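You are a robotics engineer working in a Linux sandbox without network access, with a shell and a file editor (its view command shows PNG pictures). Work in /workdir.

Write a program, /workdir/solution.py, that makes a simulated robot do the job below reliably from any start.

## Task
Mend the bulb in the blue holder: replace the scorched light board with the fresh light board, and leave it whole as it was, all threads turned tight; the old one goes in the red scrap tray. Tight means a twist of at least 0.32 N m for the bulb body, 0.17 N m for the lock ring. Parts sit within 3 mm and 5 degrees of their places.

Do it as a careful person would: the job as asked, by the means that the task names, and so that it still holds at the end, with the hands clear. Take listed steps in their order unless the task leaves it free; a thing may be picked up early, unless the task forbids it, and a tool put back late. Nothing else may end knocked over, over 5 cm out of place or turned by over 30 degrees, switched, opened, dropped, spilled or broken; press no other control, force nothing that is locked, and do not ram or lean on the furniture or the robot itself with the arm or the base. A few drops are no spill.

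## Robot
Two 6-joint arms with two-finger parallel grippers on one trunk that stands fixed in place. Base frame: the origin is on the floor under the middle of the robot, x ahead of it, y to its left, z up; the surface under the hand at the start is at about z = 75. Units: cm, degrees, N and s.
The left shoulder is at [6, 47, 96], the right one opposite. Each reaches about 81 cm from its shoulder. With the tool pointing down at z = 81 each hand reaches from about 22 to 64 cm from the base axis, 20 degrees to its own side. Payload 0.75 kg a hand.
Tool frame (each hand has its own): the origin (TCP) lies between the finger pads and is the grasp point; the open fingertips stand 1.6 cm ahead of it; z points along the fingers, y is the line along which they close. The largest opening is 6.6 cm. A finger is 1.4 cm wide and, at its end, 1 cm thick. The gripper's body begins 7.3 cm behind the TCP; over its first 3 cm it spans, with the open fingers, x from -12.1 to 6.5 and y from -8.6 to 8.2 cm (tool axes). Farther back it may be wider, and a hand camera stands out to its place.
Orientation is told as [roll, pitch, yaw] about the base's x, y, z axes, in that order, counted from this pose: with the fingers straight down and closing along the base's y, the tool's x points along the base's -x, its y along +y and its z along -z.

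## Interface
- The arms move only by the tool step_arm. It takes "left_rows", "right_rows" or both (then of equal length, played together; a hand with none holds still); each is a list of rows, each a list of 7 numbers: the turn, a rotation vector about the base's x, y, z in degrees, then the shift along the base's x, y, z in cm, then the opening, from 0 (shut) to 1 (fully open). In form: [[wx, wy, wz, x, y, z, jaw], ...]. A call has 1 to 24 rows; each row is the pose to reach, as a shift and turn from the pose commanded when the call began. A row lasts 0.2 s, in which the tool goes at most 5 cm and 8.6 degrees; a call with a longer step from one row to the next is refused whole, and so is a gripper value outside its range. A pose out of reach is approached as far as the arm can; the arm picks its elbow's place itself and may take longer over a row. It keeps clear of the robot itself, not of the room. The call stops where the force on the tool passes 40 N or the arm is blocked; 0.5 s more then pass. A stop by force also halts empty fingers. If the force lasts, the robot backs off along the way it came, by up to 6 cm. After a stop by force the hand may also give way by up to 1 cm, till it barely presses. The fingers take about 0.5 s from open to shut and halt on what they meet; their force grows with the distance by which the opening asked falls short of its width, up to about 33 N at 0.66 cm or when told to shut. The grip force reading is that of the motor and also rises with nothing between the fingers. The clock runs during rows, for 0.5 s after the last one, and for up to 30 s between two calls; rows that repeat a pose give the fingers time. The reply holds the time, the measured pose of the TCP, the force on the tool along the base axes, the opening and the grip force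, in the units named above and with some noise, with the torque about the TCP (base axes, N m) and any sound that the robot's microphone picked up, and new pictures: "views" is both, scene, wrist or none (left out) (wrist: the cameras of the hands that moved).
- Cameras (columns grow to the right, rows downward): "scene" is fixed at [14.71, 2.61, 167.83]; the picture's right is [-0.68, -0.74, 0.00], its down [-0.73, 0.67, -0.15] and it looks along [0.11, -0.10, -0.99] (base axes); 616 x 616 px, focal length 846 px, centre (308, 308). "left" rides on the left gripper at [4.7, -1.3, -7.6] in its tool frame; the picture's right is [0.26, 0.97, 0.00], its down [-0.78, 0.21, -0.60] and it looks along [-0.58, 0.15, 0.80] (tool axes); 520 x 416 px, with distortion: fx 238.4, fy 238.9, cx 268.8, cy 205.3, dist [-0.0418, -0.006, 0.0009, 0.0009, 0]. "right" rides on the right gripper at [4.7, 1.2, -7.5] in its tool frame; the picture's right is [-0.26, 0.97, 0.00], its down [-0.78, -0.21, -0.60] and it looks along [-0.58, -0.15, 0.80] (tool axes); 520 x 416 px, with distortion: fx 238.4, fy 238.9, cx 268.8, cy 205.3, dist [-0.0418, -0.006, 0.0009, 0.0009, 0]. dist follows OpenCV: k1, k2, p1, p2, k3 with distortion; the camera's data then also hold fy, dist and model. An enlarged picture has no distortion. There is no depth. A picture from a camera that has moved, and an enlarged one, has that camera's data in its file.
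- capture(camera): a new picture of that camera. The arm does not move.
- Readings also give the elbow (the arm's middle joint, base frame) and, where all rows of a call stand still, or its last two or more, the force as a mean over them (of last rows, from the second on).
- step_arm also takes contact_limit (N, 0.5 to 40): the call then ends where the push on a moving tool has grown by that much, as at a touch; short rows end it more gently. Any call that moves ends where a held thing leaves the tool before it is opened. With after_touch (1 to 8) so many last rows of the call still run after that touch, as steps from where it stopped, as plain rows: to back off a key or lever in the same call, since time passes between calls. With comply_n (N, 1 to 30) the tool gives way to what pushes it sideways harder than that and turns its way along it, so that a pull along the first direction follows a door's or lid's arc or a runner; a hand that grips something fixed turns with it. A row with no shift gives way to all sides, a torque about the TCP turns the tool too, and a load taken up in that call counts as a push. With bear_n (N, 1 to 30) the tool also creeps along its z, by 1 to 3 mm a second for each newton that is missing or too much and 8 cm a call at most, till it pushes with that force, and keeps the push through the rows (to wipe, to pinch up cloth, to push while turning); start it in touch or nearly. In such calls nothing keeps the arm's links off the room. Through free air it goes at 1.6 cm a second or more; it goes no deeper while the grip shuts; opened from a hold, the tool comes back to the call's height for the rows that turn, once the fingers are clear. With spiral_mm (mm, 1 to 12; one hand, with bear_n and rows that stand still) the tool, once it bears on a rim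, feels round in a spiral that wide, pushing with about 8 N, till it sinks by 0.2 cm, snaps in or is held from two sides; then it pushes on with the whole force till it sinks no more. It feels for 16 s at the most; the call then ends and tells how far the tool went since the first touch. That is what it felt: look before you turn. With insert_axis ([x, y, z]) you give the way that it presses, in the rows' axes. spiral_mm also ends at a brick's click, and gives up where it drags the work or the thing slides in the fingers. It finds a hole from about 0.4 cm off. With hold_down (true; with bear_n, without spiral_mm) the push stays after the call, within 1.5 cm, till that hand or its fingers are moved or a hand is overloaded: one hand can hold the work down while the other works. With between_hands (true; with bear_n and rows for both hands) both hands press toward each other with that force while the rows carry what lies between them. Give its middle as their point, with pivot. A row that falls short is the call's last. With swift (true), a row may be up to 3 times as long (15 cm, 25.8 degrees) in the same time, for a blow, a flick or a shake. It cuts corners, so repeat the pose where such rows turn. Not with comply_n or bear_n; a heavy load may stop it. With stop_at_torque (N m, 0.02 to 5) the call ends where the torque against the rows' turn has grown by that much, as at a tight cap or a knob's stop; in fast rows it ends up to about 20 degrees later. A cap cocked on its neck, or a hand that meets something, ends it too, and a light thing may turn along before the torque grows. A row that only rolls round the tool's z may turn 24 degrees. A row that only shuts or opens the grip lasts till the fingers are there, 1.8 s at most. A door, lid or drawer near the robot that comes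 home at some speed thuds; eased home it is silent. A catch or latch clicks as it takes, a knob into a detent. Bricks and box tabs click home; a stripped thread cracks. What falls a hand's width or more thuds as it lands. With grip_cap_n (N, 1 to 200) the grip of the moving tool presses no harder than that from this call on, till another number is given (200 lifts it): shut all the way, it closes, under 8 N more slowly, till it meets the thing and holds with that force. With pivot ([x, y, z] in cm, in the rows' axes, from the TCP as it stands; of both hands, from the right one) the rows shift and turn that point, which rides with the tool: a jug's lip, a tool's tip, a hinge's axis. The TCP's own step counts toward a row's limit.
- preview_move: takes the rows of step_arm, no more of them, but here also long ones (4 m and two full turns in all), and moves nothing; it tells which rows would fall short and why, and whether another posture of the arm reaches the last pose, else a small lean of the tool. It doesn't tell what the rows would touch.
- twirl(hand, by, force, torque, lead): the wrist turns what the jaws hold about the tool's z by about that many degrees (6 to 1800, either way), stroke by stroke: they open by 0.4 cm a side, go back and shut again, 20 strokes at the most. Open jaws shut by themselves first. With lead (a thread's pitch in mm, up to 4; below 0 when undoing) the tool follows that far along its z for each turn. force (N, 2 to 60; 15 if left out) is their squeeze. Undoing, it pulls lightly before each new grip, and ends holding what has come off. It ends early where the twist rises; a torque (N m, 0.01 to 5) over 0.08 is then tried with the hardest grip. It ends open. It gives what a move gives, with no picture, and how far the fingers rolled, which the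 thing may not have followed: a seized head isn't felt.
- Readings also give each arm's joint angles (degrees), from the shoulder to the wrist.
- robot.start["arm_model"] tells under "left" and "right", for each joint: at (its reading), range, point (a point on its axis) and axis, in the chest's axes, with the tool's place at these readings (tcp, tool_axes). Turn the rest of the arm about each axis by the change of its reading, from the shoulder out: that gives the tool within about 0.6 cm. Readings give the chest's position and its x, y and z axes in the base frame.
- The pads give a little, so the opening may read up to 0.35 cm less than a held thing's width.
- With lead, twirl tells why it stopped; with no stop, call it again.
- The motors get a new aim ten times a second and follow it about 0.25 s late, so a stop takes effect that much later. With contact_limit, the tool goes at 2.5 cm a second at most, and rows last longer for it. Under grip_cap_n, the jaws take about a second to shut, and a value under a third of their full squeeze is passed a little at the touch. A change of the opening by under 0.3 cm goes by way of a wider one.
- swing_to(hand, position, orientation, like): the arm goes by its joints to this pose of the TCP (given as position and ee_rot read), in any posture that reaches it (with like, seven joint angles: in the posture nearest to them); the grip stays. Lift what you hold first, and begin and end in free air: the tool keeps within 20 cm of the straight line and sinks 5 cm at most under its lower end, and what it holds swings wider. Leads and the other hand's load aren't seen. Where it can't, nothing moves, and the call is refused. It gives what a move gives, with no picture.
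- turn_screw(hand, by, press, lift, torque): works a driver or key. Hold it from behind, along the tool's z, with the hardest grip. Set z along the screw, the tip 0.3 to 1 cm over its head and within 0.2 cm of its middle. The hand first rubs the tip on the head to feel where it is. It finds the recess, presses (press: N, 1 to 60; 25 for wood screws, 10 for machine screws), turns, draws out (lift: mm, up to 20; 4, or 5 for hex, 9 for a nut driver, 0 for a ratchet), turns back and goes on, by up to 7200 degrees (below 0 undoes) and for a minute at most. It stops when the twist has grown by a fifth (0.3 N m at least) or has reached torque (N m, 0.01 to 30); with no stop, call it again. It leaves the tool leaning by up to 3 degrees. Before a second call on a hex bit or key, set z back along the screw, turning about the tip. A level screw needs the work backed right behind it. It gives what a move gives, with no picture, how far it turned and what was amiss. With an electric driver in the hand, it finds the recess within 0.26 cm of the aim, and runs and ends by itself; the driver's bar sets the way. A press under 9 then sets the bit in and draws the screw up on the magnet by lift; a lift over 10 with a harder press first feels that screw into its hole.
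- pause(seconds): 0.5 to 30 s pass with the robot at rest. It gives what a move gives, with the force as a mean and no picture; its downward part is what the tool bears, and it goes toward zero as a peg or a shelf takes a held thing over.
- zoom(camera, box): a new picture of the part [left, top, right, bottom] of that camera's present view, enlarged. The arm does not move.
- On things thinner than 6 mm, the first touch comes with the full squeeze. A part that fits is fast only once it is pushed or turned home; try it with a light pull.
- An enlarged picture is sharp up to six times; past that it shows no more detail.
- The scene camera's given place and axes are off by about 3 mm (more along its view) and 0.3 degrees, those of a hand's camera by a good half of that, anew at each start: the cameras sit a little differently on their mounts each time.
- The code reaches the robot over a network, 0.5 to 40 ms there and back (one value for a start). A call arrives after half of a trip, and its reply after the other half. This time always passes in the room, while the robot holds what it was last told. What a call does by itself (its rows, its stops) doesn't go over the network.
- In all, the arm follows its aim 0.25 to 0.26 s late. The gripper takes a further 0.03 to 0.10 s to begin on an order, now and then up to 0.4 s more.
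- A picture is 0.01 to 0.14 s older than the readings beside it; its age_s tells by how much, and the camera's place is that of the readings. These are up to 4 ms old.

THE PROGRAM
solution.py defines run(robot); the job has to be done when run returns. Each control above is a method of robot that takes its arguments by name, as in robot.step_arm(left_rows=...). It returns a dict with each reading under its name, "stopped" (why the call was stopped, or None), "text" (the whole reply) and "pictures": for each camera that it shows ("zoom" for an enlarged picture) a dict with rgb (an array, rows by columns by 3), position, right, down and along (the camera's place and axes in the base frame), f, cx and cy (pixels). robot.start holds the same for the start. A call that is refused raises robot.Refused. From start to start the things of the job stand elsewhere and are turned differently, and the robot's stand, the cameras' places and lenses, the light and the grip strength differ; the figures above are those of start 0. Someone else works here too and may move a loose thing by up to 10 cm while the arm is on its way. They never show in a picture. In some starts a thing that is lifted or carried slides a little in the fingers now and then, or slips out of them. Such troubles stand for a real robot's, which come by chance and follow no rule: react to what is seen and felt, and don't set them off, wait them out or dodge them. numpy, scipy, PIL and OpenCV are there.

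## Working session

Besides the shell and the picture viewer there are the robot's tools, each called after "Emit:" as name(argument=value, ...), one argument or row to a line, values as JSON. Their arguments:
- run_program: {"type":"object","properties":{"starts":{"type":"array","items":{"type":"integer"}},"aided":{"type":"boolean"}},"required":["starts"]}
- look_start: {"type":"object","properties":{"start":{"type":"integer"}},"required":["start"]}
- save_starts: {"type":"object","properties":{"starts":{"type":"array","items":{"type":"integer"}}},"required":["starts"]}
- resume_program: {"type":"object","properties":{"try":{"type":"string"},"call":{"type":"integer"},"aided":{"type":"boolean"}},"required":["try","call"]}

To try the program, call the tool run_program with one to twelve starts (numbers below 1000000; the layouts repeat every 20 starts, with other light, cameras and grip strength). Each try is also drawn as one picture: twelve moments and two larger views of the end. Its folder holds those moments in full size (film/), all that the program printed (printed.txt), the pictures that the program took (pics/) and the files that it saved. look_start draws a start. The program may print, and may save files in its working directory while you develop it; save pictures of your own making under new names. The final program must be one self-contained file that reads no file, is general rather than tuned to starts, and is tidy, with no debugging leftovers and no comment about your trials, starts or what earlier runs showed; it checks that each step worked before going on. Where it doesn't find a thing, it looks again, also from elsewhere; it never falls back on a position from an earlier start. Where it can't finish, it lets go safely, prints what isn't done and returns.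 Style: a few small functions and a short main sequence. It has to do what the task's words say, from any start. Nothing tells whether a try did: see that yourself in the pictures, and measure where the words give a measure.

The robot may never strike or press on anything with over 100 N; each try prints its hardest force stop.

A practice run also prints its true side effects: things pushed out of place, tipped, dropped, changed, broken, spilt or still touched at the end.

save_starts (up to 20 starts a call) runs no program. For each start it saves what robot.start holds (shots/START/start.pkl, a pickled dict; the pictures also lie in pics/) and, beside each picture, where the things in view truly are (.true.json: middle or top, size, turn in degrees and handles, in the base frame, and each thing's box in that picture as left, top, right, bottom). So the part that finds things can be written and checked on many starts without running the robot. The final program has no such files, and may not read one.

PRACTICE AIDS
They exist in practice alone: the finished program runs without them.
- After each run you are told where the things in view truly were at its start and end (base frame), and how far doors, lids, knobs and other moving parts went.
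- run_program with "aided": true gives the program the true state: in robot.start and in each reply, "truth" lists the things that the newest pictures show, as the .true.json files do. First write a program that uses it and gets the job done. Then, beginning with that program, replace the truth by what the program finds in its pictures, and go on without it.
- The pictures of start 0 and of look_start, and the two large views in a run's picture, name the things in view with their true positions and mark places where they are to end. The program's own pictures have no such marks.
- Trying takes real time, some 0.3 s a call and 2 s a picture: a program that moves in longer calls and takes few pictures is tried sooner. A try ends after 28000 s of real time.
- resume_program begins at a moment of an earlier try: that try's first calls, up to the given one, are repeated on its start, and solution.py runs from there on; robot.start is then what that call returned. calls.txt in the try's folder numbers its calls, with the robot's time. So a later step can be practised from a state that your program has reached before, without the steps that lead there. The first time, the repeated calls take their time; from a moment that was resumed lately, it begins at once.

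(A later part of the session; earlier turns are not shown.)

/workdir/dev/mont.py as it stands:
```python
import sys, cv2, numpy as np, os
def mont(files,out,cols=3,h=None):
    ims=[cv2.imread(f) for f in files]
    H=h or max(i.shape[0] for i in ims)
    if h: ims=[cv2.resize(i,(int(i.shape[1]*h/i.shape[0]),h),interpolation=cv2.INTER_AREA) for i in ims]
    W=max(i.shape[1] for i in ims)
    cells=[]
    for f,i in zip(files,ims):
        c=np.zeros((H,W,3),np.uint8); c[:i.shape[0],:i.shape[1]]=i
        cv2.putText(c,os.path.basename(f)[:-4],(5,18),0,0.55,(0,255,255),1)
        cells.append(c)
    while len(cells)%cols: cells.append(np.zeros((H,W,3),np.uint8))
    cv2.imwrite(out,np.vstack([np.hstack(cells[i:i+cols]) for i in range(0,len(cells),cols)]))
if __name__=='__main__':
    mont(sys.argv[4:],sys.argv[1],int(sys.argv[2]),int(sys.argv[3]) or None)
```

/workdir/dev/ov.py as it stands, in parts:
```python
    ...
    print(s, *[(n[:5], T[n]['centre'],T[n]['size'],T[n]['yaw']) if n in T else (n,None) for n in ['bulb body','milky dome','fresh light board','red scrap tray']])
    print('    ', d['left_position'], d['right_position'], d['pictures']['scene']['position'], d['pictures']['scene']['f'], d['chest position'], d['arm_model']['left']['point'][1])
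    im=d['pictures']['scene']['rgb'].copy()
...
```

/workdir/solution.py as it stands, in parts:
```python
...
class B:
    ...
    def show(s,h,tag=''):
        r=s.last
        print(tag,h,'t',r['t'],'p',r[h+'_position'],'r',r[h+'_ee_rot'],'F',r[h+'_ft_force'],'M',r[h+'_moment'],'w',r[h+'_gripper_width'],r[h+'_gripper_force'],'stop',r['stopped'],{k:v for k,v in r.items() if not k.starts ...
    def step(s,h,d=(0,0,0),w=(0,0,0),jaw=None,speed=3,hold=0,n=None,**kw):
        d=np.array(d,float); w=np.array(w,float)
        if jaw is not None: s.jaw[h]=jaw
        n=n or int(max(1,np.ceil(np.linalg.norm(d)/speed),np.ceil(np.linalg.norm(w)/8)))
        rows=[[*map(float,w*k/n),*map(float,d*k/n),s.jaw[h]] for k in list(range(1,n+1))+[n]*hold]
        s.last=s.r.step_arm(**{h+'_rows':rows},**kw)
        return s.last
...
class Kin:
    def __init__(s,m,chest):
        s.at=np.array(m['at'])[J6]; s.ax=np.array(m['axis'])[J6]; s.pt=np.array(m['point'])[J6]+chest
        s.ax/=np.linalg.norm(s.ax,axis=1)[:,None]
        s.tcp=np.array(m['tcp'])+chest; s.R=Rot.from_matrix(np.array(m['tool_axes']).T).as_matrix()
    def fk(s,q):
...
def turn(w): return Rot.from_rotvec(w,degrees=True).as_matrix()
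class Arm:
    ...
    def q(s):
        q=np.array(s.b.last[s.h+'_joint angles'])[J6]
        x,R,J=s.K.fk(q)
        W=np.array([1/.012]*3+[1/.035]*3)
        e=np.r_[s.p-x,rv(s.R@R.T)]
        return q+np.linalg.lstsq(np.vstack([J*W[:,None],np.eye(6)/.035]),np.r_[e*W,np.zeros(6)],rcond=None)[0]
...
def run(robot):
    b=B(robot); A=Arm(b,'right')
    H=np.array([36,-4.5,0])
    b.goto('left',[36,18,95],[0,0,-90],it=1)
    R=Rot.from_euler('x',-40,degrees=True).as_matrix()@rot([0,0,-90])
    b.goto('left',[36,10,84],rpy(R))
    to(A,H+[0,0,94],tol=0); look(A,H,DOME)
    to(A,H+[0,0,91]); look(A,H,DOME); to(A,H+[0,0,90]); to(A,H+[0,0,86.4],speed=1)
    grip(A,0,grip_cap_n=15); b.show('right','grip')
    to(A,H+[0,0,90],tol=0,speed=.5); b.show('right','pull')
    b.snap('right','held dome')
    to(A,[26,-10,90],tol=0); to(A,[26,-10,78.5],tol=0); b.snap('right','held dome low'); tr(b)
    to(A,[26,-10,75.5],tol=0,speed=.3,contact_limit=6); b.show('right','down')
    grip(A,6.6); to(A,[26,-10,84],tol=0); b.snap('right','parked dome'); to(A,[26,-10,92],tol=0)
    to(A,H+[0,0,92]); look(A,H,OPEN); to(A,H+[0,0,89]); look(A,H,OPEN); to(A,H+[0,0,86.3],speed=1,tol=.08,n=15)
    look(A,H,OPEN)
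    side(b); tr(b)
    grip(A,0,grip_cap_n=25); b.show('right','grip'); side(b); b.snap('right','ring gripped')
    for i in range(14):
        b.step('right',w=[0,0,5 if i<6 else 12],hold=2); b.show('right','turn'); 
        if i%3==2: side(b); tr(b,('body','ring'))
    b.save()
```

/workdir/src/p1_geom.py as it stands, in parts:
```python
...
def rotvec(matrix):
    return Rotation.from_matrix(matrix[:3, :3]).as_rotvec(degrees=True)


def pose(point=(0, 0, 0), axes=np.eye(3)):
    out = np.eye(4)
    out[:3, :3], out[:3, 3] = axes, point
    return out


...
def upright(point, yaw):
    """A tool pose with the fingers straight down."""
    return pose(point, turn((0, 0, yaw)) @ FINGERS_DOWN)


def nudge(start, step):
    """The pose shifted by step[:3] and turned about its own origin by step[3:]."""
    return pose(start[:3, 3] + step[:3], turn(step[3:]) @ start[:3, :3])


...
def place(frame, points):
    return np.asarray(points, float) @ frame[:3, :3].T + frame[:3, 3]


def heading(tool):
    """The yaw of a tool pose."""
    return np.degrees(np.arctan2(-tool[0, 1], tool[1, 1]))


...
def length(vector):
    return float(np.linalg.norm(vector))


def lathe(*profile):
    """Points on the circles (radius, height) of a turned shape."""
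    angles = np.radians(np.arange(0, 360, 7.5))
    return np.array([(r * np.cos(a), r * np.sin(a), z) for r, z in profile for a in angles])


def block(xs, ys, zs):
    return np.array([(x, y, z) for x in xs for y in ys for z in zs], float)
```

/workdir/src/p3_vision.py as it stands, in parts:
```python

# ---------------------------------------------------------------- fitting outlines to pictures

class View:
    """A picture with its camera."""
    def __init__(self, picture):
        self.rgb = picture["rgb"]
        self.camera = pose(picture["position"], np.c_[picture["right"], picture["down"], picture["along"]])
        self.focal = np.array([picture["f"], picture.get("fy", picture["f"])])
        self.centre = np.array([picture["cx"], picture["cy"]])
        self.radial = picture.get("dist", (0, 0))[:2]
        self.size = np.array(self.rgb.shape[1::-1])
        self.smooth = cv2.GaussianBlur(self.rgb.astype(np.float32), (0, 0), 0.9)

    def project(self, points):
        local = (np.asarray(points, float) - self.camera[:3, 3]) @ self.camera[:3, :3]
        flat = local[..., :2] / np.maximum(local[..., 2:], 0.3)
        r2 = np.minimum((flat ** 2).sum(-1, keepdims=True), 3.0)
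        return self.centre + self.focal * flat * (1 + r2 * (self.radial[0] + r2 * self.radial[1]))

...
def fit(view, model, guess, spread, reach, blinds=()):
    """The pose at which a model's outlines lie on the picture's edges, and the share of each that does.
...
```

View /workdir/dev/m.png

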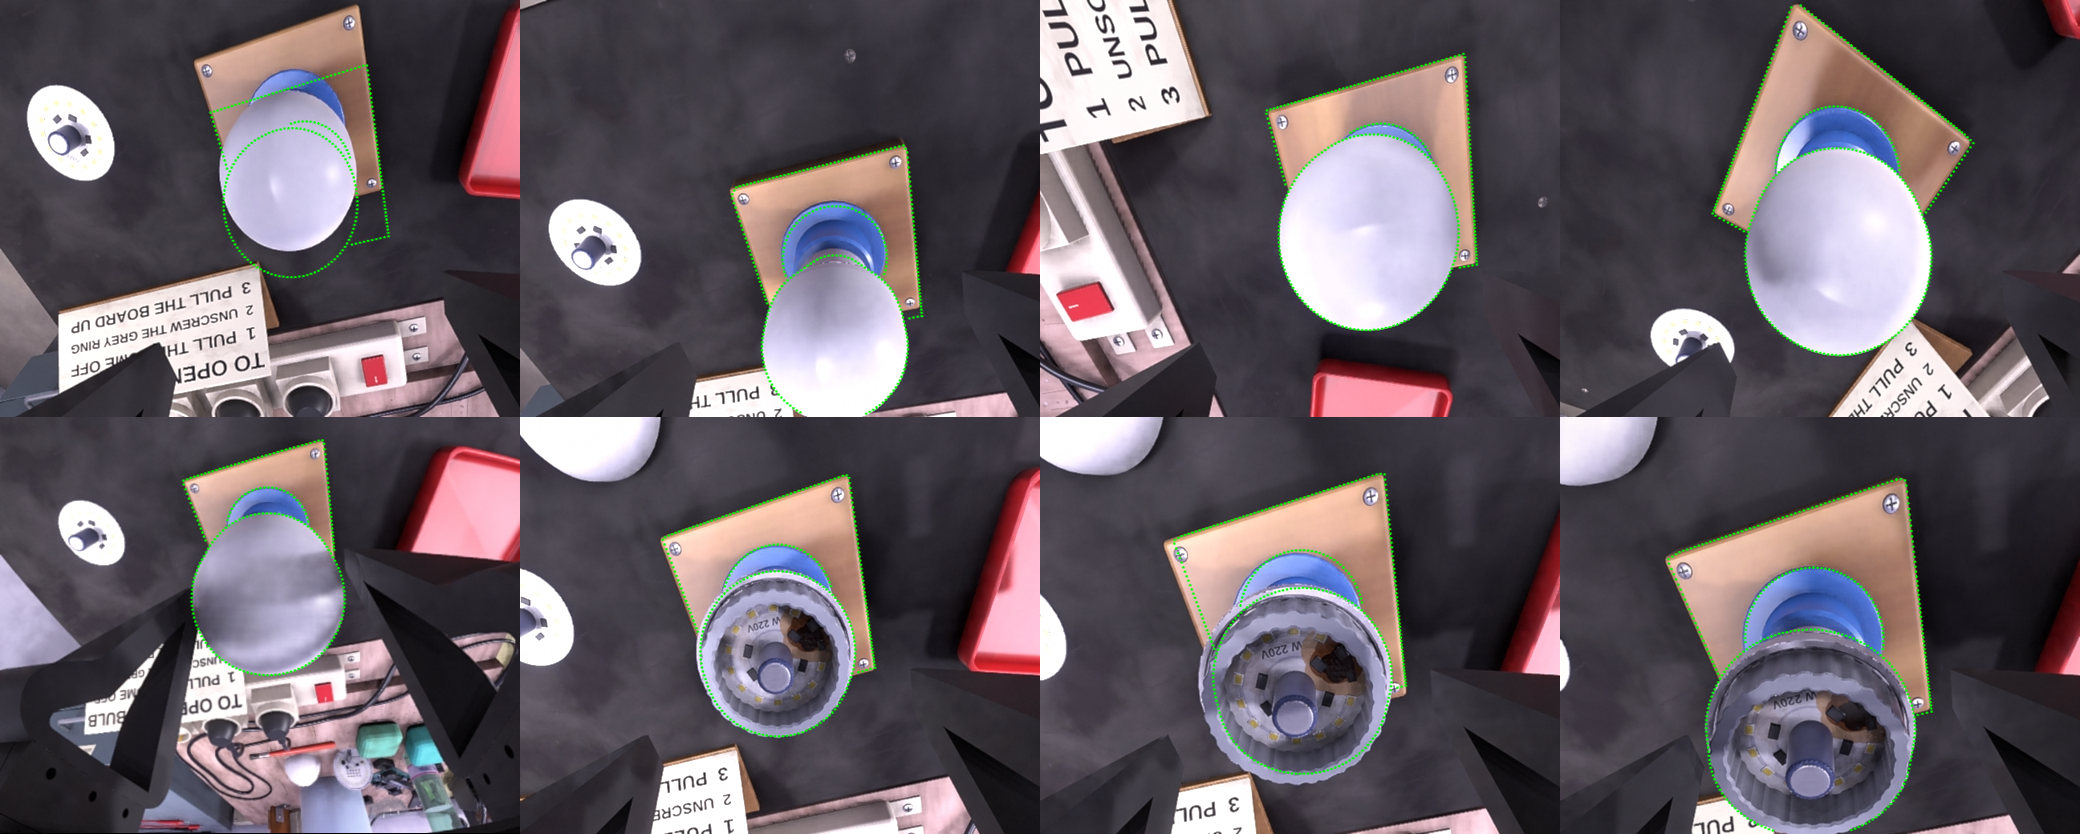

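```bash
cd /workdir; cat > src/p2_const.py <<'E'


# ---------------------------------------------------------------- the things and the hand

TABLE = 75.0
RIM = 84.4                   # height of the bulb body's rim; the holder's frame has its origin there
FULL_OPEN = 6.6
EDGE_MIN = 5                 # weakest colour step that counts as an edge
WOOD, BLUE, BRIGHT = (1, 0, -1), (-0.6, 0, 0.6), (0.4, 0.4, 0.4)

CAP = [(2.94 * np.cos(a), 1.25 + 2.94 * np.sin(a)) for a in np.radians(np.arange(0, 90, 7.5))]
BODY = [(1.8, -4.0), (2.9, -0.45), (2.9, 0.0)]
BASE = [(lathe((2.9, -7.8), (2.9, -7.55)), BLUE), (block((-4.5, 4.5), (-4.5, 4.5), (-9.4, -7.8)), WOOD)]
WHOLE_BULB = [(lathe(*BODY, (2.94, 0.05), *[(r, z + 0.05) for r, z in CAP]), None)] + BASE
RINGED_BULB = [(lathe(*BODY, (2.58, 1.2)), None)] + BASE
BARE_BULB = [(lathe(*BODY), None)] + BASE

JOINTS = [0, 1, 3, 4, 5, 6]  # the arm's real joints among the seven readings
PLAY = np.array([0.13, 0.72, 0.42, 0.18, 0.2, 0.22])   # how far each joint trails its command, degrees
E
cat > src/p4_arm.py <<'E'


# ---------------------------------------------------------------- one arm

class Arm:
    """An arm: its kinematics, the friction lag of its joints and the error of its pose reading."""

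    def __init__(self, robot, side):
        start, model = robot.start, robot.start["arm_model"][side]
        chest = pose(start["chest position"], np.transpose(start["chest axes"]))
        self.robot, self.side, self.reply = robot, side, start
        self.zero = np.array(model["at"])[JOINTS]
        self.range = np.array(model["range"])[JOINTS]
        self.pivots = place(chest, model["point"])[JOINTS]
        self.axes = np.array([chest[:3, :3] @ model["axis"][j] / length(model["axis"][j]) for j in JOINTS])
        self.home = chest @ pose(model["tcp"], Rotation.from_matrix(np.transpose(model["tool_axes"])).as_matrix())
        self.lens = View(start["pictures"][side])
        self.mount = np.linalg.inv(self.home) @ self.lens.camera
        self.lag, self.error, self.jaw = np.zeros(6), np.zeros(6), 1.0

    def sense(self, name):
        return np.array(self.reply[f"{self.side}_{name}"])

    @property
    def reading(self):
        axes = Rotation.from_euler("xyz", self.sense("ee_rot"), degrees=True).as_matrix()
        return pose(self.sense("position"), axes @ FINGERS_DOWN)

    @property
    def tool(self):
        """Where the tool truly is, as far as is known."""
        return nudge(self.reading, self.error)

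    @property
    def width(self):
        return float(self.sense("gripper_width"))

    @property
    def joints(self):
        """The joint readings, refined by the finer pose reading."""
        angles = self.sense("joint angles")[JOINTS]
        tool, jacobian = self.forward(angles)
        weights = np.repeat([3.0, 1.0], 3)
        system = np.vstack([jacobian * weights[:, None], np.eye(6)])
        return angles + np.linalg.lstsq(system, np.r_[gap(tool, self.reading) * weights, np.zeros(6)], rcond=None)[0]

    def forward(self, angles):
        """The tool's pose as it would be read at these joint angles, and the Jacobian."""
        chain, axes, pivots = np.eye(4), [], []
        for axis, pivot, angle in zip(self.axes, self.pivots, angles - self.zero):
            axes.append(chain[:3, :3] @ axis)
            pivots.append(place(chain, pivot))
            spin = turn(axis * angle)
            chain = chain @ pose(pivot - spin @ pivot, spin)
        tool = chain @ self.home
        return tool, np.vstack([np.radians(np.cross(axes, tool[:3, 3] - pivots).T), np.transpose(axes)])

    def inverse(self, reading, angles):
        for _ in range(12):
            tool, jacobian = self.forward(angles)
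            miss = gap(tool, reading)
            if length(miss) < 0.002:
                break
            step = np.linalg.solve(jacobian.T @ jacobian + 1e-5 * np.eye(6), jacobian.T @ miss)
            angles = angles + step / max(1.0, np.abs(step).max() / 15)
        return angles

    def call(self, control, **arguments):
        self.reply = getattr(self.robot, control)(**arguments)
        return self.reply

    def play(self, steps, **options):
        """Send rows, given as steps from the commanded pose."""
        rows = [[float(v) for v in (*step[3:], *step[:3], self.jaw)] for step in steps]
        return self.call("step_arm", **{self.side + "_rows": rows}, **options)

    def shift(self, step, pace=3.0, **options):
        """Move by a step in a straight line, pace cm a row, taking up each joint's lag on the way."""
        count = int(np.clip(np.ceil(max(length(step[:3]) / pace, length(step[3:]) / 6.5)), 1, 24))
        first = angles = turned = self.joints
        origin, jacobian = self.forward(first)
        lag, slack, way, steps = self.lag, jacobian @ self.lag, np.zeros(6), []
        for share in np.arange(1, count + 1) / count:
            angles = self.inverse(nudge(origin, step * share), angles)
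            going = np.abs(angles - turned) > (0.03, 0.05, 0.08, 0.12, 0.12, 0.3)
            way = np.where(going, np.sign(angles - turned), way)
            lag = np.where(going & (way * lag < PLAY), way * PLAY, lag)
            turned = np.where(going, angles, turned)
            steps.append(gap(origin, nudge(nudge(origin, step * share), self.forward(angles)[1] @ lag - slack)))
        self.play(steps, **options)
        last = self.joints
        moved = np.abs(last - first) > (0.1, 0.2, 0.25, 0.3, 0.35, 0.3)
        way = np.where(np.abs(last - first) < 3, np.sign(last - first), way)
        lag = lag + angles - last
        self.lag = np.where(moved, way * PLAY, np.clip(lag, -PLAY, PLAY) if self.reply["stopped"] else lag)
        return not self.reply["stopped"]

    def move(self, goal, pace=3.0, **options):
        return self.shift(gap(self.tool, goal), pace, **options)

    def settle(self, goal, within=0.1, tries=14, pace=2.0):
        """Move to a pose and correct until the tool rests within so many cm of it, sideways."""
        for _ in range(tries):
            miss = gap(self.tool, goal)
            if length(miss[:2]) < within and abs(miss[2]) < 1.5 * within and length(miss[3:]) < 0.4 + 4 * within:
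                return True
            self.shift(miss * (1 if length(miss[:3]) > 0.5 else 0.75), pace)
        return False

    def grip(self, width, force=None):
        self.jaw = width / FULL_OPEN
        self.play([np.zeros(6)] * 2, **({"grip_cap_n": force} if force else {}))
        return self.width

    def look(self, points):
        """An enlarged picture of these points from the hand's camera, placed where it truly is."""
        self.lens.camera = self.tool @ self.mount
        view = View(self.call("zoom", camera=self.side, box=zoom_box(self.lens, points))["pictures"]["zoom"])
        view.camera = self.lens.camera
        return view
E
python3 - <<'E'
s=open('/workdir/src/p4_arm.py').read()
s=s.replace('View(self.call("zoom", camera=self.side, box=zoom_box(self.lens, points))["pictures"]["zoom"])','View(self.robot.zoom(camera=self.side, box=zoom_box(self.lens, points))["pictures"]["zoom"])')
open('/workdir/src/p4_arm.py','w').write(s)
E
cat >> src/p3_vision.py <<'E'


def zoom_box(view, points):
    """A box of the picture's own shape, inside it, round these points."""
    pixels = np.clip(view.project(points), 0, view.size)
    low, high = pixels.min(0), pixels.max(0)
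    size = view.size * np.clip(((high - low) / view.size).max(), 1 / 6, 1)
    corner = np.clip((low + high - size) / 2, 0, view.size - size)
    return [int(v) for v in (*corner, *(corner + size))]
E
cat > dev/dbg.py <<'E'

import pickle
np.set_printoptions(precision=2, suppress=True, linewidth=170)
LOG=[]
def tr(reply,names=('body','dome','lock ring','light board')):
    print('     '+' | '.join('%s %s y%s t%s'%(t['name'][:5],t['centre'],t['yaw'],t['tilt']) for t in reply.get('truth',[]) if any(n in t['name'] for n in names)))
def show(a,tag=''):
    r=a.reply; h=a.side; T=a.tool
    print(tag,'t',r['t'],'p',T[:3,3],'r',rotvec(T[:3,:3]@upright((0,0,0),heading(T))[:3,:3].T)[:2],round(heading(T),1),'F',r[h+'_ft_force'],'M',r[h+'_moment'],'w',r[h+'_gripper_width'],r[h+'_gripper_force'],(r['stopped'] or '')[:90],{k:v for k,v in r.items() if not k.startswith(('left','right','chest','truth','pictures','text','stopped','arm_model')) and k!='t'} or '')
def keep(a,v,tag):
    LOG.append(dict(tag=tag,side=a.side,rgb=v.rgb,camera=v.camera,focal=v.focal,centre=v.centre,tool=a.tool,error=a.error.copy(),width=a.width,mount=a.mount))
def save(): pickle.dump(LOG,open('log.pkl','wb'))
def align(a,H,model,wide=False,blinds=(),tag=''):
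    v=a.look(place(H,block((-5.5,5.5),(-5.5,5.5),(-8,))).tolist()+place(H,lathe((3.7,0),(3.7,3))).tolist()); keep(a,v,tag or 'align')
    g=H
    if wide: g,s=fit(v,[model[0],model[2]],g,np.array([1,1,.7,4,4,3]),3.5,blinds)
    f,s=fit(v,model,g,np.array([.5,.5,.4,2,2,2]),.4 if wide else .25,blinds)
    a.error=gap(a.reading,H@np.linalg.inv(f)@a.tool)
    print('align',tag,gap(H,f),np.array(s),'error',a.error)
def resume(robot):
    if 'arm_model' not in robot.start:
        robot.start['arm_model']=MODEL0
    pics=robot.start.setdefault('pictures',{})
    for h in LENS0: pics[h]=dict(LENS0[h],rgb=np.zeros((416,520,3),np.uint8))
E
python3 - <<'E'
import pickle
d=pickle.load(open('/workdir/shots/0/start.pkl','rb'))
L={h:{k:(v.tolist() if hasattr(v,'tolist') else v) for k,v in d['pictures'][h].items() if k!='rgb'} for h in('left','right')}
open('/workdir/dev/start0const.py','w').write('\nMODEL0=%r\nLENS0=%r\n'%(d['arm_model'],L))
E
cat > dev/mk.sh <<'E'
cd /workdir; cat src/p1*.py src/p2*.py src/p3*.py src/p4*.py dev/dbg.py dev/start0const.py dev/$1.py > solution.py
E
cat > dev/e7.py <<'E'
def run(robot):
    A=Arm(robot,'right'); L=Arm(robot,'left'); H=pose((36,-4.5,RIM)); at=lambda z,yaw=0:upright((36,-4.5,z),yaw)
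    L.move(upright((36,18,95),-90))
    g=upright((36,10,84),-90); g[:3,:3]=turn((-40,0,0))@g[:3,:3]; L.move(g); L.move(g)
    def side(): tr(robot.zoom(camera='left',box=[170,140,310,252]))
    A.move(at(94)); align(A,H,WHOLE_BULB,True)
    A.settle(at(93),.3)
    for w in (0,2.5):
        A.grip(w); keep(A,A.look(place(A.tool,block((-2,2),(-3,3),(0,2.6)))),'fingers')
    A.grip(6.6)
    A.settle(at(90),.15); align(A,H,WHOLE_BULB); A.settle(at(86.4),.15,pace=1); align(A,H,WHOLE_BULB)
    A.grip(0,15); show(A,'grip'); keep(A,A.look(place(A.tool,lathe((4,-3),(4,3)))),'dome gripped')
    A.move(at(90),.5); show(A,'pull'); keep(A,A.look(place(A.tool,lathe((4,-3),(4,3)))),'dome held')
    A.move(upright((27,-12,90),0)); A.move(upright((27,-12,78.3),0)); A.move(upright((27,-12,75.5),0),.3,contact_limit=6); show(A,'down')
    A.grip(6.6); A.move(upright((27,-12,92),0))
    A.settle(at(90),.2); align(A,H,RINGED_BULB); A.settle(at(86.4),.08,pace=1); align(A,H,RINGED_BULB); A.settle(at(86.35),.08)
    side()
    A.grip(0,25); show(A,'grip'); side()
    for i in range(5):
        A.shift(np.array([0,0,0,0,0,3.])); show(A,'turn'); tr(A.reply,['lock'])
    for i in range(4):
        r=A.call('twirl',hand='right',by=-180,force=20,lead=-2); show(A,'twirl'); side()
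        if A.sense('gripper_force')>5: break
    print(r['text'])
    save()
E
sh dev/mk.sh e7
```

```text
(no output)
```

Emit:
run_program(
  starts=[0],
  aided=true,
)

```text
start 0: the program ran to its end; ended at 254 s after 59 calls; force stops 0; side effects: mend old is still touched; picture: runs/009_start0/film.png
truly, at the start (base frame, cm): bulb body middle [36.0, -4.5, 80.8], turned -90.0 degrees; fresh light board middle [33.1, -18.3, 76.1], turned 46.0 degrees; milky dome middle [36.0, -4.5, 86.6], turned -90.0 degrees; red scrap tray top [39.3, 11.3, 75.4], turned -108.0 degrees; red scrap tray middle [39.3, 11.3, 76.1], turned -108.0 degrees; spring stand iron plug middle [53.7, -14.0, 80.1], turned 90.0 degrees; iron strip switch middle [53.6, -2.5, 78.1], turned to -12.0 degrees (shut -12.0, open 12.0); short stand iron plug middle [53.7, -8.0, 80.1], turned 90.0 degrees; empty bulb housing middle [60.1, 22.8, 76.9], turned 71.0 degrees; worn green sponge middle [66.8, 3.8, 78.0]; spring stand iron cord middle [67.1, -4.8, 78.0]; teal sponge middle [69.7, 11.4, 78.3]; short stand iron cord middle [68.1, -6.3, 77.1]; bottle cap middle [76.6, 10.8, 91.3], turned -90.0 degrees; spare led board middle [72.0, -0.1, 79.3], turned -93.0 degrees; flux brush middle [69.1, -8.9, 77.0], turned -85.0 degrees
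truly, at the end (base frame, cm): bulb body middle [36.0, -4.5, 80.9], turned 36.0 degrees; fresh light board middle [33.1, -18.3, 76.1], turned 46.0 degrees; lock ring middle [36.0, -4.5, 85.1], turned -8.0 degrees; milky dome middle [26.9, -12.1, 77.1], turned -88.0 degrees; scorched light board middle [36.1, -4.6, 85.3], turned 39.0 degrees; red scrap tray top [39.3, 11.3, 75.4], turned -108.0 degrees; red scrap tray middle [39.3, 11.3, 76.1], turned -108.0 degrees; short stand iron plug middle [53.7, -8.0, 80.1], turned 90.0 degrees; iron strip switch middle [53.6, -2.5, 78.1], turned to -12.0 degrees (shut -12.0, open 12.0); spring stand iron plug middle [53.7, -14.0, 80.1], turned 90.0 degrees; empty bulb housing middle [60.1, 22.8, 76.9], turned 71.0 degrees; worn green sponge middle [66.8, 3.8, 78.0]; spring stand iron cord middle [67.1, -4.8, 78.0]; teal sponge middle [69.7, 11.4, 78.3]; short stand iron cord middle [68.1, -6.3, 77.1]; flux brush middle [69.1, -8.9, 77.0], turned -85.0 degrees
truly, parts that move: iron strip switch turns from -12 (shut) to 12 (open) degrees: -12 at the start, -12 to -12 on the way, -12 at the end
4.54 86.44] r [-0.99  1.16] 9.3 F [-4.4, -6.2, -0.8] M [0.26, 0.02, -0.34] w 5.1 23.2  
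     lock  [36.0, -4.5, 84.9] y-82.0 t0
turn t 46.9 p [36.07 -4.52 86.44] r [-1.19  1.24] 12.8 F [-5.5, -8.0, 0.5] M [0.44, -0.01, -0.31] w 5.1 23.1  
     lock  [36.0, -4.5, 84.9] y-78.0 t0
twirl t 65.9 p [35.87 -4.58 86.58] r [-2.51  1.34] -167.5 F [0.7, 1.4, -0.5] M [-0.04, 0.13, -0.01] w 6.52 0.1  {'fingers rolled': -180.0, 'strokes': 4}
     bulb  [36.0, -4.5, 80.8] y-90.0 t0 | fresh [33.1, -18.3, 76.1] y46.0 t0 | lock  [36.0, -4.5, 84.9] y104.0 t0 | milky [26.9, -12.1, 77.1] y-88.0 t0
twirl t 129.3 p [35.55 -4.22 84.32] r [-3.71  0.94] -130.7 F [0.6, 0.0, 0.6] M [-0.1, -0.02, 0.0] w 6.58 0.1  {'fingers rolled': -46.0, 'strokes': 3}
     bulb  [36.0, -4.5, 80.8] y-52.0 t0 | fresh [33.1, -18.3, 76.1] y46.0 t0 | lock  [36.0, -4.5, 85.0] y142.0 t0 | milky [26.9, -12.1, 77.1] y-88.0 t0 | scorc [36.0, -4.5, 85.1] y-52.0 t0
twirl t 193.8 p [35.43 -4.65 87.27] r [-4.68  1.96] -154.8 F [-0.4, -0.6, -0.8] M [-0.03, 0.09, -0.03] w 6.56 0.1  {'fingers rolled': -163.0, 'strokes': 3}
     bulb  [36.0, -4.5, 80.9] y36.0 t0 | fresh [33.1, -18.3, 76.1] y46.0 t0 | lock  [36.0, -4.5, 85.1] y-58.0 t0 | milky [26.9, -12.1, 77.1] y-88.0 t0 | scorc [36.0, -4.5, 85.2] y36.0 t0
twirl t 253.6 p [35.9  -4.73 87.9 ] r [-4.05  1.56] -138.5 F [-4.7, 2.6, -0.4] M [0.22, -0.17, -0.03] w 1.13 19.5 the grip shut on nothing {'heard': 'pop', 'fingers rolled': -60.0, 'strokes': 1}
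     bulb  [36.0, -4.5, 80.9] y36.0 t0 | fresh [33.1, -18.3, 76.1] y46.0 t0 | lock  [36.0, -4.5, 85.1] y-8.0 t0 | milky [26.9, -12.1, 77.1] y-88.0 t0 | scorc [36.1, -4.6, 85.3] y39.0 t2
t: 253.6
left_position: [36.13, 9.83, 84.01]
left_ee_rot: [-0.2, -40.4, -90.0]
left_ft_force: [-0.4, 0.1, 0.1]
left_mean force: [0.15, -0.1, -0.18]
left_moment: [-0.01, 0.01, 0.01]
left_gripper_width: 6.61
left_gripper_force: 0.1
left_joint angles: [38.7, 24.6, 0.0, 111.5, 64.8, 34.2, -104.0]
left_elbow: [20.3, 35.98, 121.09]
right_position: [36.06, -5.11, 88.11]
right_ee_rot: [-4.3, -5.8, -140.7]
right_ft_force: [-4.7, 2.6, -0.4]
right_mean force: [-3.46, 3.12, 0.26]
right_moment: [0.22, -0.17, -0.03]
right_gripper_width: 1.13
right_gripper_force: 19.5
right_joint angles: [52.2, 40.4, 0.0, 63.2, 5.5, 81.1, -167.9]
right_elbow: [20.94, -28.14, 115.09]
chest position: [-0.01, 0.01, 95.99]
chest axes: [[1.0, 0.0, 0.0001], [0.0, 1.0, -0.0001], [-0.0001, 0.0001, 1.0]]
heard: pop
fingers rolled: -60.0
strokes: 1
stopped: the grip shut on nothing
```

```bash
cd /workdir; R=$(ls -d runs/* | tail -1); head -34 $R/printed.txt | cut -c1-330; tail -12 $R/calls.txt | tr '\n' ';'
```

```text
align  [-0.88 -0.1   0.25  2.92  5.37 -1.71] [0.98 0.79 0.95] error [ 0.05  0.56 -0.23 -2.92 -5.37  1.71]
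align  [ 0.11  0.2   0.25  0.32  0.14 -0.41] [0.96 1.   0.98] error [-0.07  0.39 -0.48 -3.22 -5.51  2.14]
align  [ 0.07  0.03 -0.02 -0.05 -0.13 -0.42] [0.91 1.   0.99] error [-0.14  0.36 -0.46 -3.16 -5.4   2.55]
grip t 19.2 p [35.91 -4.63 86.29] r [0.14 0.35] 0.2 F [3.3, 4.3, 7.0] M [-0.15, 0.16, 0.02] w 5.81 12.4  
pull t 21.4 p [36.04 -4.3  89.96] r [-0.16  0.15] 0.2 F [1.3, 2.4, -4.4] M [0.2, -0.02, -0.02] w 5.81 12.9  {'heard': 'pop'}
down t 26.4 p [ 26.97 -12.04  76.72] r [0.08 0.13] -0.2 F [0.1, 0.3, 0.8] M [0.01, -0.14, 0.03] w 5.86 13.1 stopped in row 8 (right hand): the force on the tool changed by as much as was asked; the  
align  [-0.05 -0.02 -0.23  0.16  0.26  0.72] [0.8  1.   0.99] error [-0.11  0.4  -0.23 -3.36 -5.64  1.84]
align  [ 0.05  0.02 -0.02  0.21 -0.1  -0.7 ] [0.86 0.98 0.85] error [-0.16  0.38 -0.21 -3.53 -5.55  2.55]
     bulb  [36.0, -4.5, 80.8] y-90.0 t0 | fresh [33.1, -18.3, 76.1] y46.0 t0 | lock  [36.0, -4.5, 84.9] y-90.0 t0 | milky [26.9, -12.1, 77.1] y-88.0 t0
grip t 43.2 p [36.05 -4.59 86.4 ] r [-0.09  0.46] -0.2 F [-2.1, -3.2, 2.3] M [-0.06, 0.19, 0.01] w 5.1 22.5  
     bulb  [36.0, -4.5, 80.8] y-90.0 t0 | fresh [33.1, -18.3, 76.1] y46.0 t0 | lock  [36.0, -4.5, 84.9] y-90.0 t0 | milky [26.9, -12.1, 77.1] y-88.0 t0
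turn t 44.0 p [36.05 -4.59 86.4 ] r [-0.13  0.48] 0.2 F [-6.6, -8.8, -0.4] M [0.33, -0.09, -0.38] w 5.1 22.5  
     lock  [36.0, -4.5, 84.9] y-90.0 t0
turn t 44.7 p [36.06 -4.58 86.42] r [-0.49  0.76] 3.3 F [-6.0, -7.5, -0.6] M [0.32, -0.07, -0.38] w 5.1 22.8  
     lock  [36.0, -4.5, 84.9] y-87.0 t0
turn t 45.4 p [36.06 -4.56 86.43] r [-0.58  0.81] 6.0 F [-6.4, -7.7, -0.4] M [0.36, -0.04, -0.39] w 5.1 22.8  
     lock  [36.0, -4.5, 84.9] y-84.0 t0
turn t 46.1 p [36.07 -4.54 86.44] r [-0.99  1.16] 9.3 F [-4.4, -6.2, -0.8] M [0.26, 0.02, -0.34] w 5.1 23.2  
     lock  [36.0, -4.5, 84.9] y-82.0 t0
turn t 46.9 p [36.07 -4.52 86.44] r [-1.19  1.24] 12.8 F [-5.5, -8.0, 0.5] M [0.44, -0.01, -0.31] w 5.1 23.1  
     lock  [36.0, -4.5, 84.9] y-78.0 t0
twirl t 65.9 p [35.87 -4.58 86.58] r [-2.51  1.34] -167.5 F [0.7, 1.4, -0.5] M [-0.04, 0.13, -0.01] w 6.52 0.1  {'fingers rolled': -180.0, 'strokes': 4}
     bulb  [36.0, -4.5, 80.8] y-90.0 t0 | fresh [33.1, -18.3, 76.1] y46.0 t0 | lock  [36.0, -4.5, 84.9] y104.0 t0 | milky [26.9, -12.1, 77.1] y-88.0 t0
twirl t 129.3 p [35.55 -4.22 84.32] r [-3.71  0.94] -130.7 F [0.6, 0.0, 0.6] M [-0.1, -0.02, 0.0] w 6.58 0.1  {'fingers rolled': -46.0, 'strokes': 3}
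     bulb  [36.0, -4.5, 80.8] y-52.0 t0 | fresh [33.1, -18.3, 76.1] y46.0 t0 | lock  [36.0, -4.5, 85.0] y142.0 t0 | milky [26.9, -12.1, 77.1] y-88.0 t0 | scorc [36.0, -4.5, 85.1] y-52.0 t0
twirl t 193.8 p [35.43 -4.65 87.27] r [-4.68  1.96] -154.8 F [-0.4, -0.6, -0.8] M [-0.03, 0.09, -0.03] w 6.56 0.1  {'fingers rolled': -163.0, 'strokes': 3}
     bulb  [36.0, -4.5, 80.9] y36.0 t0 | fresh [33.1, -18.3, 76.1] y46.0 t0 | lock  [36.0, -4.5, 85.1] y-58.0 t0 | milky [26.9, -12.1, 77.1] y-88.0 t0 | scorc [36.0, -4.5, 85.2] y36.0 t0
twirl t 253.6 p [35.9  -4.73 87.9 ] r [-4.05  1.56] -138.5 F [-4.7, 2.6, -0.4] M [0.22, -0.17, -0.03] w 1.13 19.5 the grip shut on nothing {'heard': 'pop', 'fingers rolled': -60.0, 'strokes': 1}
     bulb  [36.0, -4.5, 80.9] y36.0 t0 | fresh [33.1, -18.3, 76.1] y46.0 t0 | lock  [36.0, -4.5, 85.1] y-8.0 t0 | milky [26.9, -12.1, 77.1] y-88.0 t0 | scorc [36.1, -4.6, 85.3] y39.0 t2
t: 253.6
left_position: [36.13, 9.83, 84.01]
left_ee_rot: [-0.2, -40.4, -90.0]
left_ft_force: [-0.4, 0.1, 0.1]
left_mean force: [0.15, -0.1, -0.18]
48 44.7 s step_arm;49 45.4 s step_arm;50 46.1 s step_arm;51 46.9 s step_arm;52 65.9 s twirl;53 65.9 s zoom;54 129.3 s twirl;55 129.3 s zoom;56 193.8 s twirl;57 193.8 s zoom;58 253.6 s twirl;59 253.6 s zoom;
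```

```bash
cd /workdir; P=runs/009_start0/pics; ls $P/*.png | sed 's/.*\///' | tr '\n' ' '; python3 dev/mont.py dev/m.png 3 0 $(ls $P/*.png | sed -n '5,6p;10p;12p;14p;18p' )
```

```text
000_left.png 000_right.png 000_scene.png 006_zoom.png 010_zoom.png 012_zoom.png 019_zoom.png 021_zoom.png 023_zoom.png 026_zoom.png 035_zoom.png 039_zoom.png 051_zoom.png 053_zoom.png 062_zoom.png 065_zoom.png 068_zoom.png 071_zoom.png 
```

View /workdir/dev/m.png

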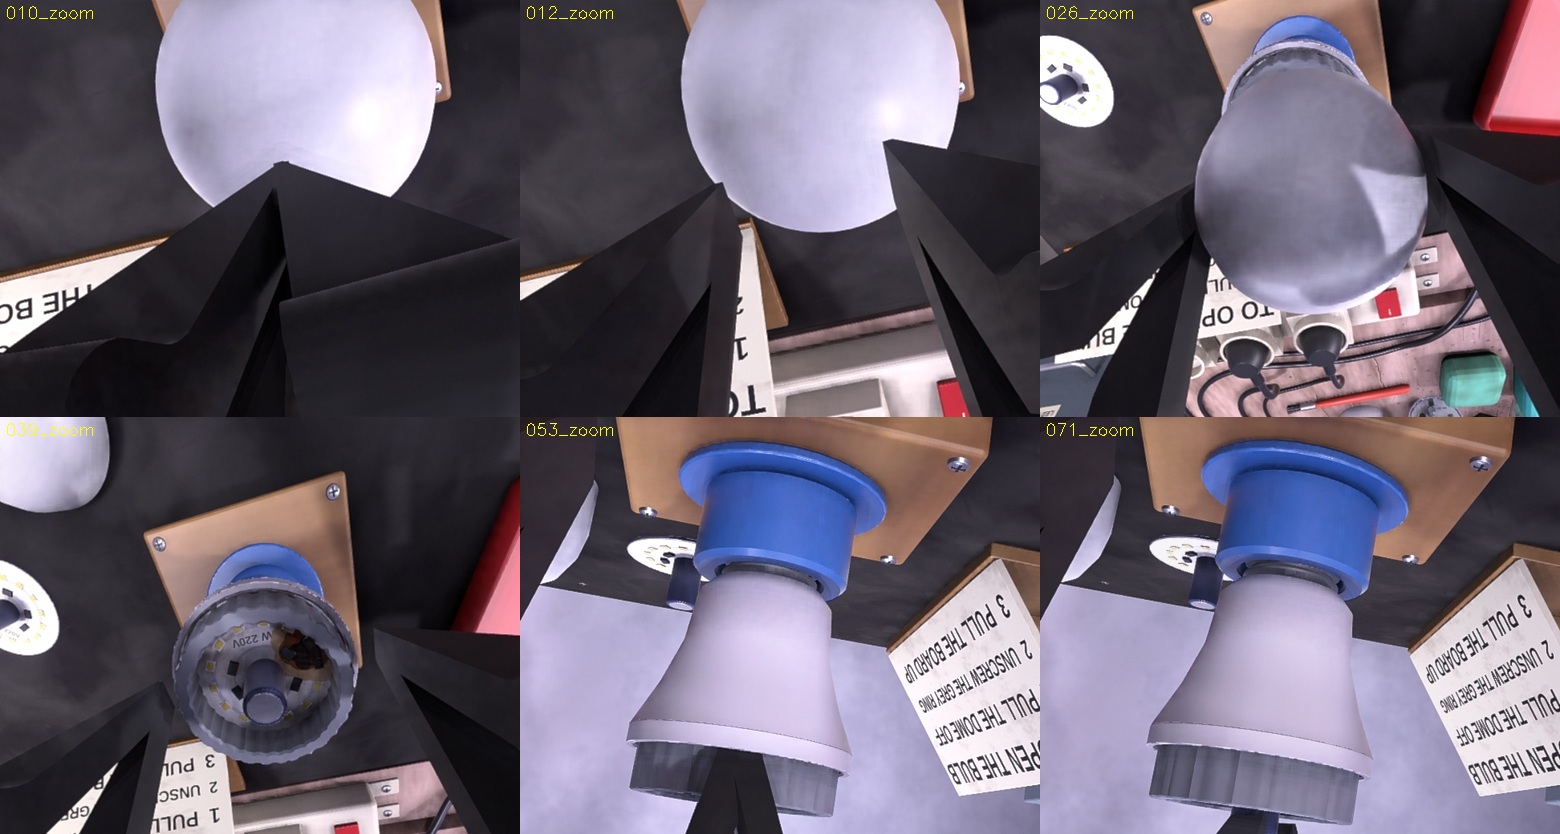

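```bash
cd /workdir; python3 - <<'E'
s=open('/workdir/src/p4_arm.py').read()
s=s.replace('''    def move(self, goal, pace=3.0, **options):
        return self.shift(gap(self.tool, goal), pace, **options)
''','''    def way_to(self, goal):
        return gap(self.reading, nudge(goal, -self.error))

    def move(self, goal, pace=3.0, **options):
        return self.shift(self.way_to(goal), pace, **options)

    def roll(self, angle, rise=0.0, pace=20.0, **options):
        """Turn the last joint alone, clockwise as seen from behind the hand."""
        tool, jacobian = self.forward(self.joints + self.lag)
        count = int(np.ceil(abs(angle) / pace))
        self.play([np.r_[0, 0, rise, tool[:3, 2] * angle] * (k + 1) / count for k in range(count)], **options)
        self.lag[5] = PLAY[5] * np.sign(angle * jacobian[3:, 5] @ tool[:3, 2])
        return not self.reply["stopped"]
''')
s=s.replace("miss = gap(self.tool, goal)\n            if length(miss[:2])","miss = self.way_to(goal)\n            if length(miss[:2])")
open('/workdir/src/p4_arm.py','w').write(s)
E
cat > dev/e8.py <<'E'
def run(robot):
    resume(robot)
    A=Arm(robot,'right'); H=pose((36,-4.5,RIM)); at=lambda z,yaw=0:upright((36,-4.5,z),yaw)
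    A.error=np.array([-0.1,0.38,-0.47,-3.3,-5.5,2.3])
    def side(): tr(robot.zoom(camera='left',box=[170,140,310,252]),['lock','scorch','body'])
    A.grip(6.6); A.move(at(90)); A.roll(110); A.settle(at(90,-110),.2); e=A.error[2]; align(A,H,RINGED_BULB); A.error[2]=e
    A.settle(at(86.35,-110),.08,pace=1); show(A,'at')
    A.grip(0,25); show(A,'grip'); side()
    for d in [4]*3+[8]*4+[46]+[60]*4:
        A.roll(-d); show(A,'turn'); tr(A.reply,['lock'])
        if d==60:
            A.shift(np.array([0,0,.4,0,0,0]),.2); show(A,'  pull'); tr(A.reply,['lock'])
            A.shift(np.array([0,0,-.4,0,0,0]),.2)
    side()
    save()
E
sh dev/mk.sh e8; sed -n 42,46p runs/009_start0/calls.txt; cat > dev/last.sh <<'E'
cd /workdir; R=$(ls -d runs/* | tail -1); echo $R; head -c -1400 $R/printed.txt | cut -c1-${1:-260}; tail -1 $R/calls.txt
E
```

```text
42 40.6 s step_arm
43 41.3 s step_arm
44 41.3 s zoom
45 43.2 s step_arm
46 43.2 s zoom
```

Emit:
resume_program(
  try="009_start0",
  call=44,
  aided=true,
)

```text
start 0: the program ran to its end; ended at 69 s after 32 calls; force stops 0; side effects: mend ring is still touched; picture: runs/010_start0/film.png
truly, at the start (base frame, cm): bulb body middle [36.0, -4.5, 80.8], turned -90.0 degrees; fresh light board middle [33.1, -18.3, 76.1], turned 46.0 degrees; milky dome middle [36.0, -4.5, 86.6], turned -90.0 degrees; red scrap tray top [39.3, 11.3, 75.4], turned -108.0 degrees; red scrap tray middle [39.3, 11.3, 76.1], turned -108.0 degrees; spring stand iron plug middle [53.7, -14.0, 80.1], turned 90.0 degrees; iron strip switch middle [53.6, -2.5, 78.1], turned to -12.0 degrees (shut -12.0, open 12.0); short stand iron plug middle [53.7, -8.0, 80.1], turned 90.0 degrees; empty bulb housing middle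 [60.1, 22.8, 76.9], turned 71.0 degrees; worn green sponge middle [66.8, 3.8, 78.0]; spring stand iron cord middle [67.1, -4.8, 78.0]; teal sponge middle [69.7, 11.4, 78.3]; short stand iron cord middle [68.1, -6.3, 77.1]; bottle cap middle [76.6, 10.8, 91.3], turned -90.0 degrees; spare led board middle [72.0, -0.1, 79.3], turned -93.0 degrees; flux brush middle [69.1, -8.9, 77.0], turned -85.0 degrees
truly, at the end (base frame, cm): bulb body middle [36.0, -4.5, 80.8], turned -90.0 degrees; fresh light board middle [33.1, -18.3, 76.1], turned 46.0 degrees; lock ring middle [36.0, -4.5, 85.0], turned -128.0 degrees; milky dome middle [26.9, -12.1, 77.1], turned -88.0 degrees; scorched light board middle [36.0, -4.5, 85.0], turned -90.0 degrees; red scrap tray top [39.3, 11.3, 75.4], turned -108.0 degrees; red scrap tray middle [39.3, 11.3, 76.1], turned -108.0 degrees; short stand iron plug middle [53.7, -8.0, 80.1], turned 90.0 degrees; iron strip switch middle [53.6, -2.5, 78.1], turned to -12.0 degrees (shut -12.0, open 12.0); spring stand iron plug middle [53.7, -14.0, 80.1], turned 90.0 degrees; empty bulb housing middle [60.1, 22.8, 76.9], turned 71.0 degrees; worn green sponge middle [66.8, 3.8, 78.0]; spring stand iron cord middle [67.1, -4.8, 78.0]; short stand iron cord middle [68.1, -6.3, 77.1]; teal sponge middle [69.7, 11.4, 78.3]; flux brush middle [69.1, -8.9, 77.0], turned -85.0 degrees
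truly, parts that move: iron strip switch turns from -12 (shut) to 12 (open) degrees: -12 at the start, -12 to -12 on the way, -12 at the end
.46] -107.7 F [-2.2, -0.3, 1.6] M [-0.16, 0.07, -0.25] w 5.08 22.4  
     lock  [36.0, -4.5, 84.9] y-90.0 t0
turn t 52.7 p [35.93 -4.37 86.45] r [0.23 0.36] -103.6 F [-5.3, -5.1, -0.3] M [0.15, -0.1, -0.34] w 5.04 21.3  
     lock  [36.0, -4.5, 84.9] y-90.0 t0
turn t 53.4 p [35.94 -4.37 86.45] r [0.24 0.39] -100.2 F [-0.2, 1.8, 3.3] M [-0.15, 0.15, -0.31] w 5.04 21.2  
     lock  [36.0, -4.5, 84.9] y-87.0 t0
turn t 54.1 p [35.96 -4.36 86.45] r [0.39 0.51] -91.6 F [-4.7, -6.4, 0.7] M [0.03, -0.32, -0.29] w 5.04 21.2  
     lock  [36.0, -4.5, 84.9] y-78.0 t0
turn t 54.8 p [35.98 -4.36 86.46] r [0.49 0.61] -83.1 F [-4.8, -5.1, 0.4] M [-0.05, -0.28, -0.17] w 5.04 20.6  
     lock  [36.0, -4.5, 84.9] y-70.0 t0
turn t 55.6 p [36.   -4.35 86.47] r [0.61 0.8 ] -74.3 F [-4.9, -5.4, -0.6] M [-0.02, -0.19, -0.07] w 5.04 21.1  
     lock  [36.0, -4.5, 84.9] y-61.0 t0
turn t 56.3 p [36.05 -4.37 86.49] r [0.8  0.92] -66.1 F [-4.4, -3.9, 1.6] M [-0.08, -0.12, -0.04] w 5.04 21.3  
     lock  [36.0, -4.5, 84.9] y-53.0 t0
turn t 57.5 p [36.14 -4.3  86.53] r [1.28 1.68] -20.6 F [-3.5, -2.9, 0.4] M [-0.12, -0.08, -0.05] w 5.04 21.2  
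     lock  [36.0, -4.5, 84.9] y-8.0 t0
turn t 58.6 p [36.13 -4.17 86.58] r [1.57 2.39] 39.7 F [-2.2, -0.8, 0.7] M [-0.29, -0.45, -0.06] w 5.06 21.4  
     lock  [36.0, -4.5, 84.9] y52.0 t0
  pull t 59.5 p [36.03 -4.19 86.74] r [1.34 2.75] 40.4 F [-1.5, 0.7, -14.0] M [0.13, -0.23, -0.05] w 5.06 22.1  
     lock  [36.0, -4.5, 84.9] y52.0 t0
turn t 61.5 p [36.04 -4.15 86.74] r [1.77 3.37] 99.8 F [-3.8, -3.5, 8.1] M [0.0, -0.37, -0.05] w 5.07 21.7  
     lock  [36.0, -4.5, 84.9] y112.0 t0
  pull t 62.4 p [36.05 -4.24 86.9 ] r [1.44 3.5 ] 100.5 F [-1.7, 0.0, -14.2] M [0.25, -0.12, -0.06] w 5.07 21.5  
     lock  [36.0, -4.5, 84.9] y112.0 t0
turn t 64.4 p [36.11 -4.24 86.78] r [1.7  4.09] 159.6 F [2.3, 4.7, 5.9] M [-0.45, 0.0, 0.0] w 5.08 21.5  
     lock  [36.0, -4.5, 85.0] y171.0 t0
  pull t 65.4 p [36.09 -4.23 86.85] r [1.33 4.24] 160.2 F [-0.9, -0.5, -18.3] M [0.19, -0.09, -0.12] w 5.06 21.7  
     lock  [36.0, -4.5, 85.0] y171.0 t0
turn t 67.4 p [36.1  -4.18 86.69] r [1.62 4.46] -140.1 F [1.4, 3.0, 4.7] M [-0.47, -0.31, -0.06] w 5.06 22.2  
     lock  [36.0, -4.5, 85.0] y-128.0 t0
  pull t 68.3 p [35.99 -4.28 86.96] r [1.13 4.96] -139.7 F [-1.6, 0.1, -12.3] M [0.09, -0.23, -0.05] w 5.04 21.2  
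     lock  [36.0, -4.5, 85.0] y-128.0 t0
     bulb  [36.0, -4.5, 80.8] y-90.0 t0 | lock  [36.0, -4.5, 85.0] y-128.0 t0 | scorc [36.0, -4.5, 85.0] y-90.0 t0
```

```bash
sh /workdir/dev/last.sh
```

```text
runs/010_start0
align  [-0.05 -0.38 -0.22  0.07  0.13  0.3 ] [0.84 1.   1.  ] error [-0.06  0.77 -0.25 -3.39 -5.62  2.  ]
at t 49.2 p [35.96 -4.44 86.45] r [-0.04  0.05] -109.9 F [-6.2, -6.7, -0.4] M [0.11, -0.06, -0.05] w 6.6 0.1  
grip t 51.1 p [35.89 -4.39 86.45] r [-0.02  0.16] -109.7 F [-3.3, -5.7, 0.9] M [0.11, -0.05, -0.05] w 5.06 22.9  
     bulb  [36.0, -4.5, 80.8] y-90.0 t0 | lock  [36.0, -4.5, 84.9] y-90.0 t0 | scorc [36.0, -4.5, 85.0] y-90.0 t0
turn t 52.0 p [35.91 -4.38 86.46] r [0.15 0.46] -107.7 F [-2.2, -0.3, 1.6] M [-0.16, 0.07, -0.25] w 5.08 22.4  
     lock  [36.0, -4.5, 84.9] y-90.0 t0
turn t 52.7 p [35.93 -4.37 86.45] r [0.23 0.36] -103.6 F [-5.3, -5.1, -0.3] M [0.15, -0.1, -0.34] w 5.04 21.3  
     lock  [36.0, -4.5, 84.9] y-90.0 t0
turn t 53.4 p [35.94 -4.37 86.45] r [0.24 0.39] -100.2 F [-0.2, 1.8, 3.3] M [-0.15, 0.15, -0.31] w 5.04 21.2  
     lock  [36.0, -4.5, 84.9] y-87.0 t0
turn t 54.1 p [35.96 -4.36 86.45] r [0.39 0.51] -91.6 F [-4.7, -6.4, 0.7] M [0.03, -0.32, -0.29] w 5.04 21.2  
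     lock  [36.0, -4.5, 84.9] y-78.0 t0
turn t 54.8 p [35.98 -4.36 86.46] r [0.49 0.61] -83.1 F [-4.8, -5.1, 0.4] M [-0.05, -0.28, -0.17] w 5.04 20.6  
     lock  [36.0, -4.5, 84.9] y-70.0 t0
turn t 55.6 p [36.   -4.35 86.47] r [0.61 0.8 ] -74.3 F [-4.9, -5.4, -0.6] M [-0.02, -0.19, -0.07] w 5.04 21.1  
     lock  [36.0, -4.5, 84.9] y-61.0 t0
turn t 56.3 p [36.05 -4.37 86.49] r [0.8  0.92] -66.1 F [-4.4, -3.9, 1.6] M [-0.08, -0.12, -0.04] w 5.04 21.3  
     lock  [36.0, -4.5, 84.9] y-53.0 t0
turn t 57.5 p [36.14 -4.3  86.53] r [1.28 1.68] -20.6 F [-3.5, -2.9, 0.4] M [-0.
76 69.2 s zoom
```

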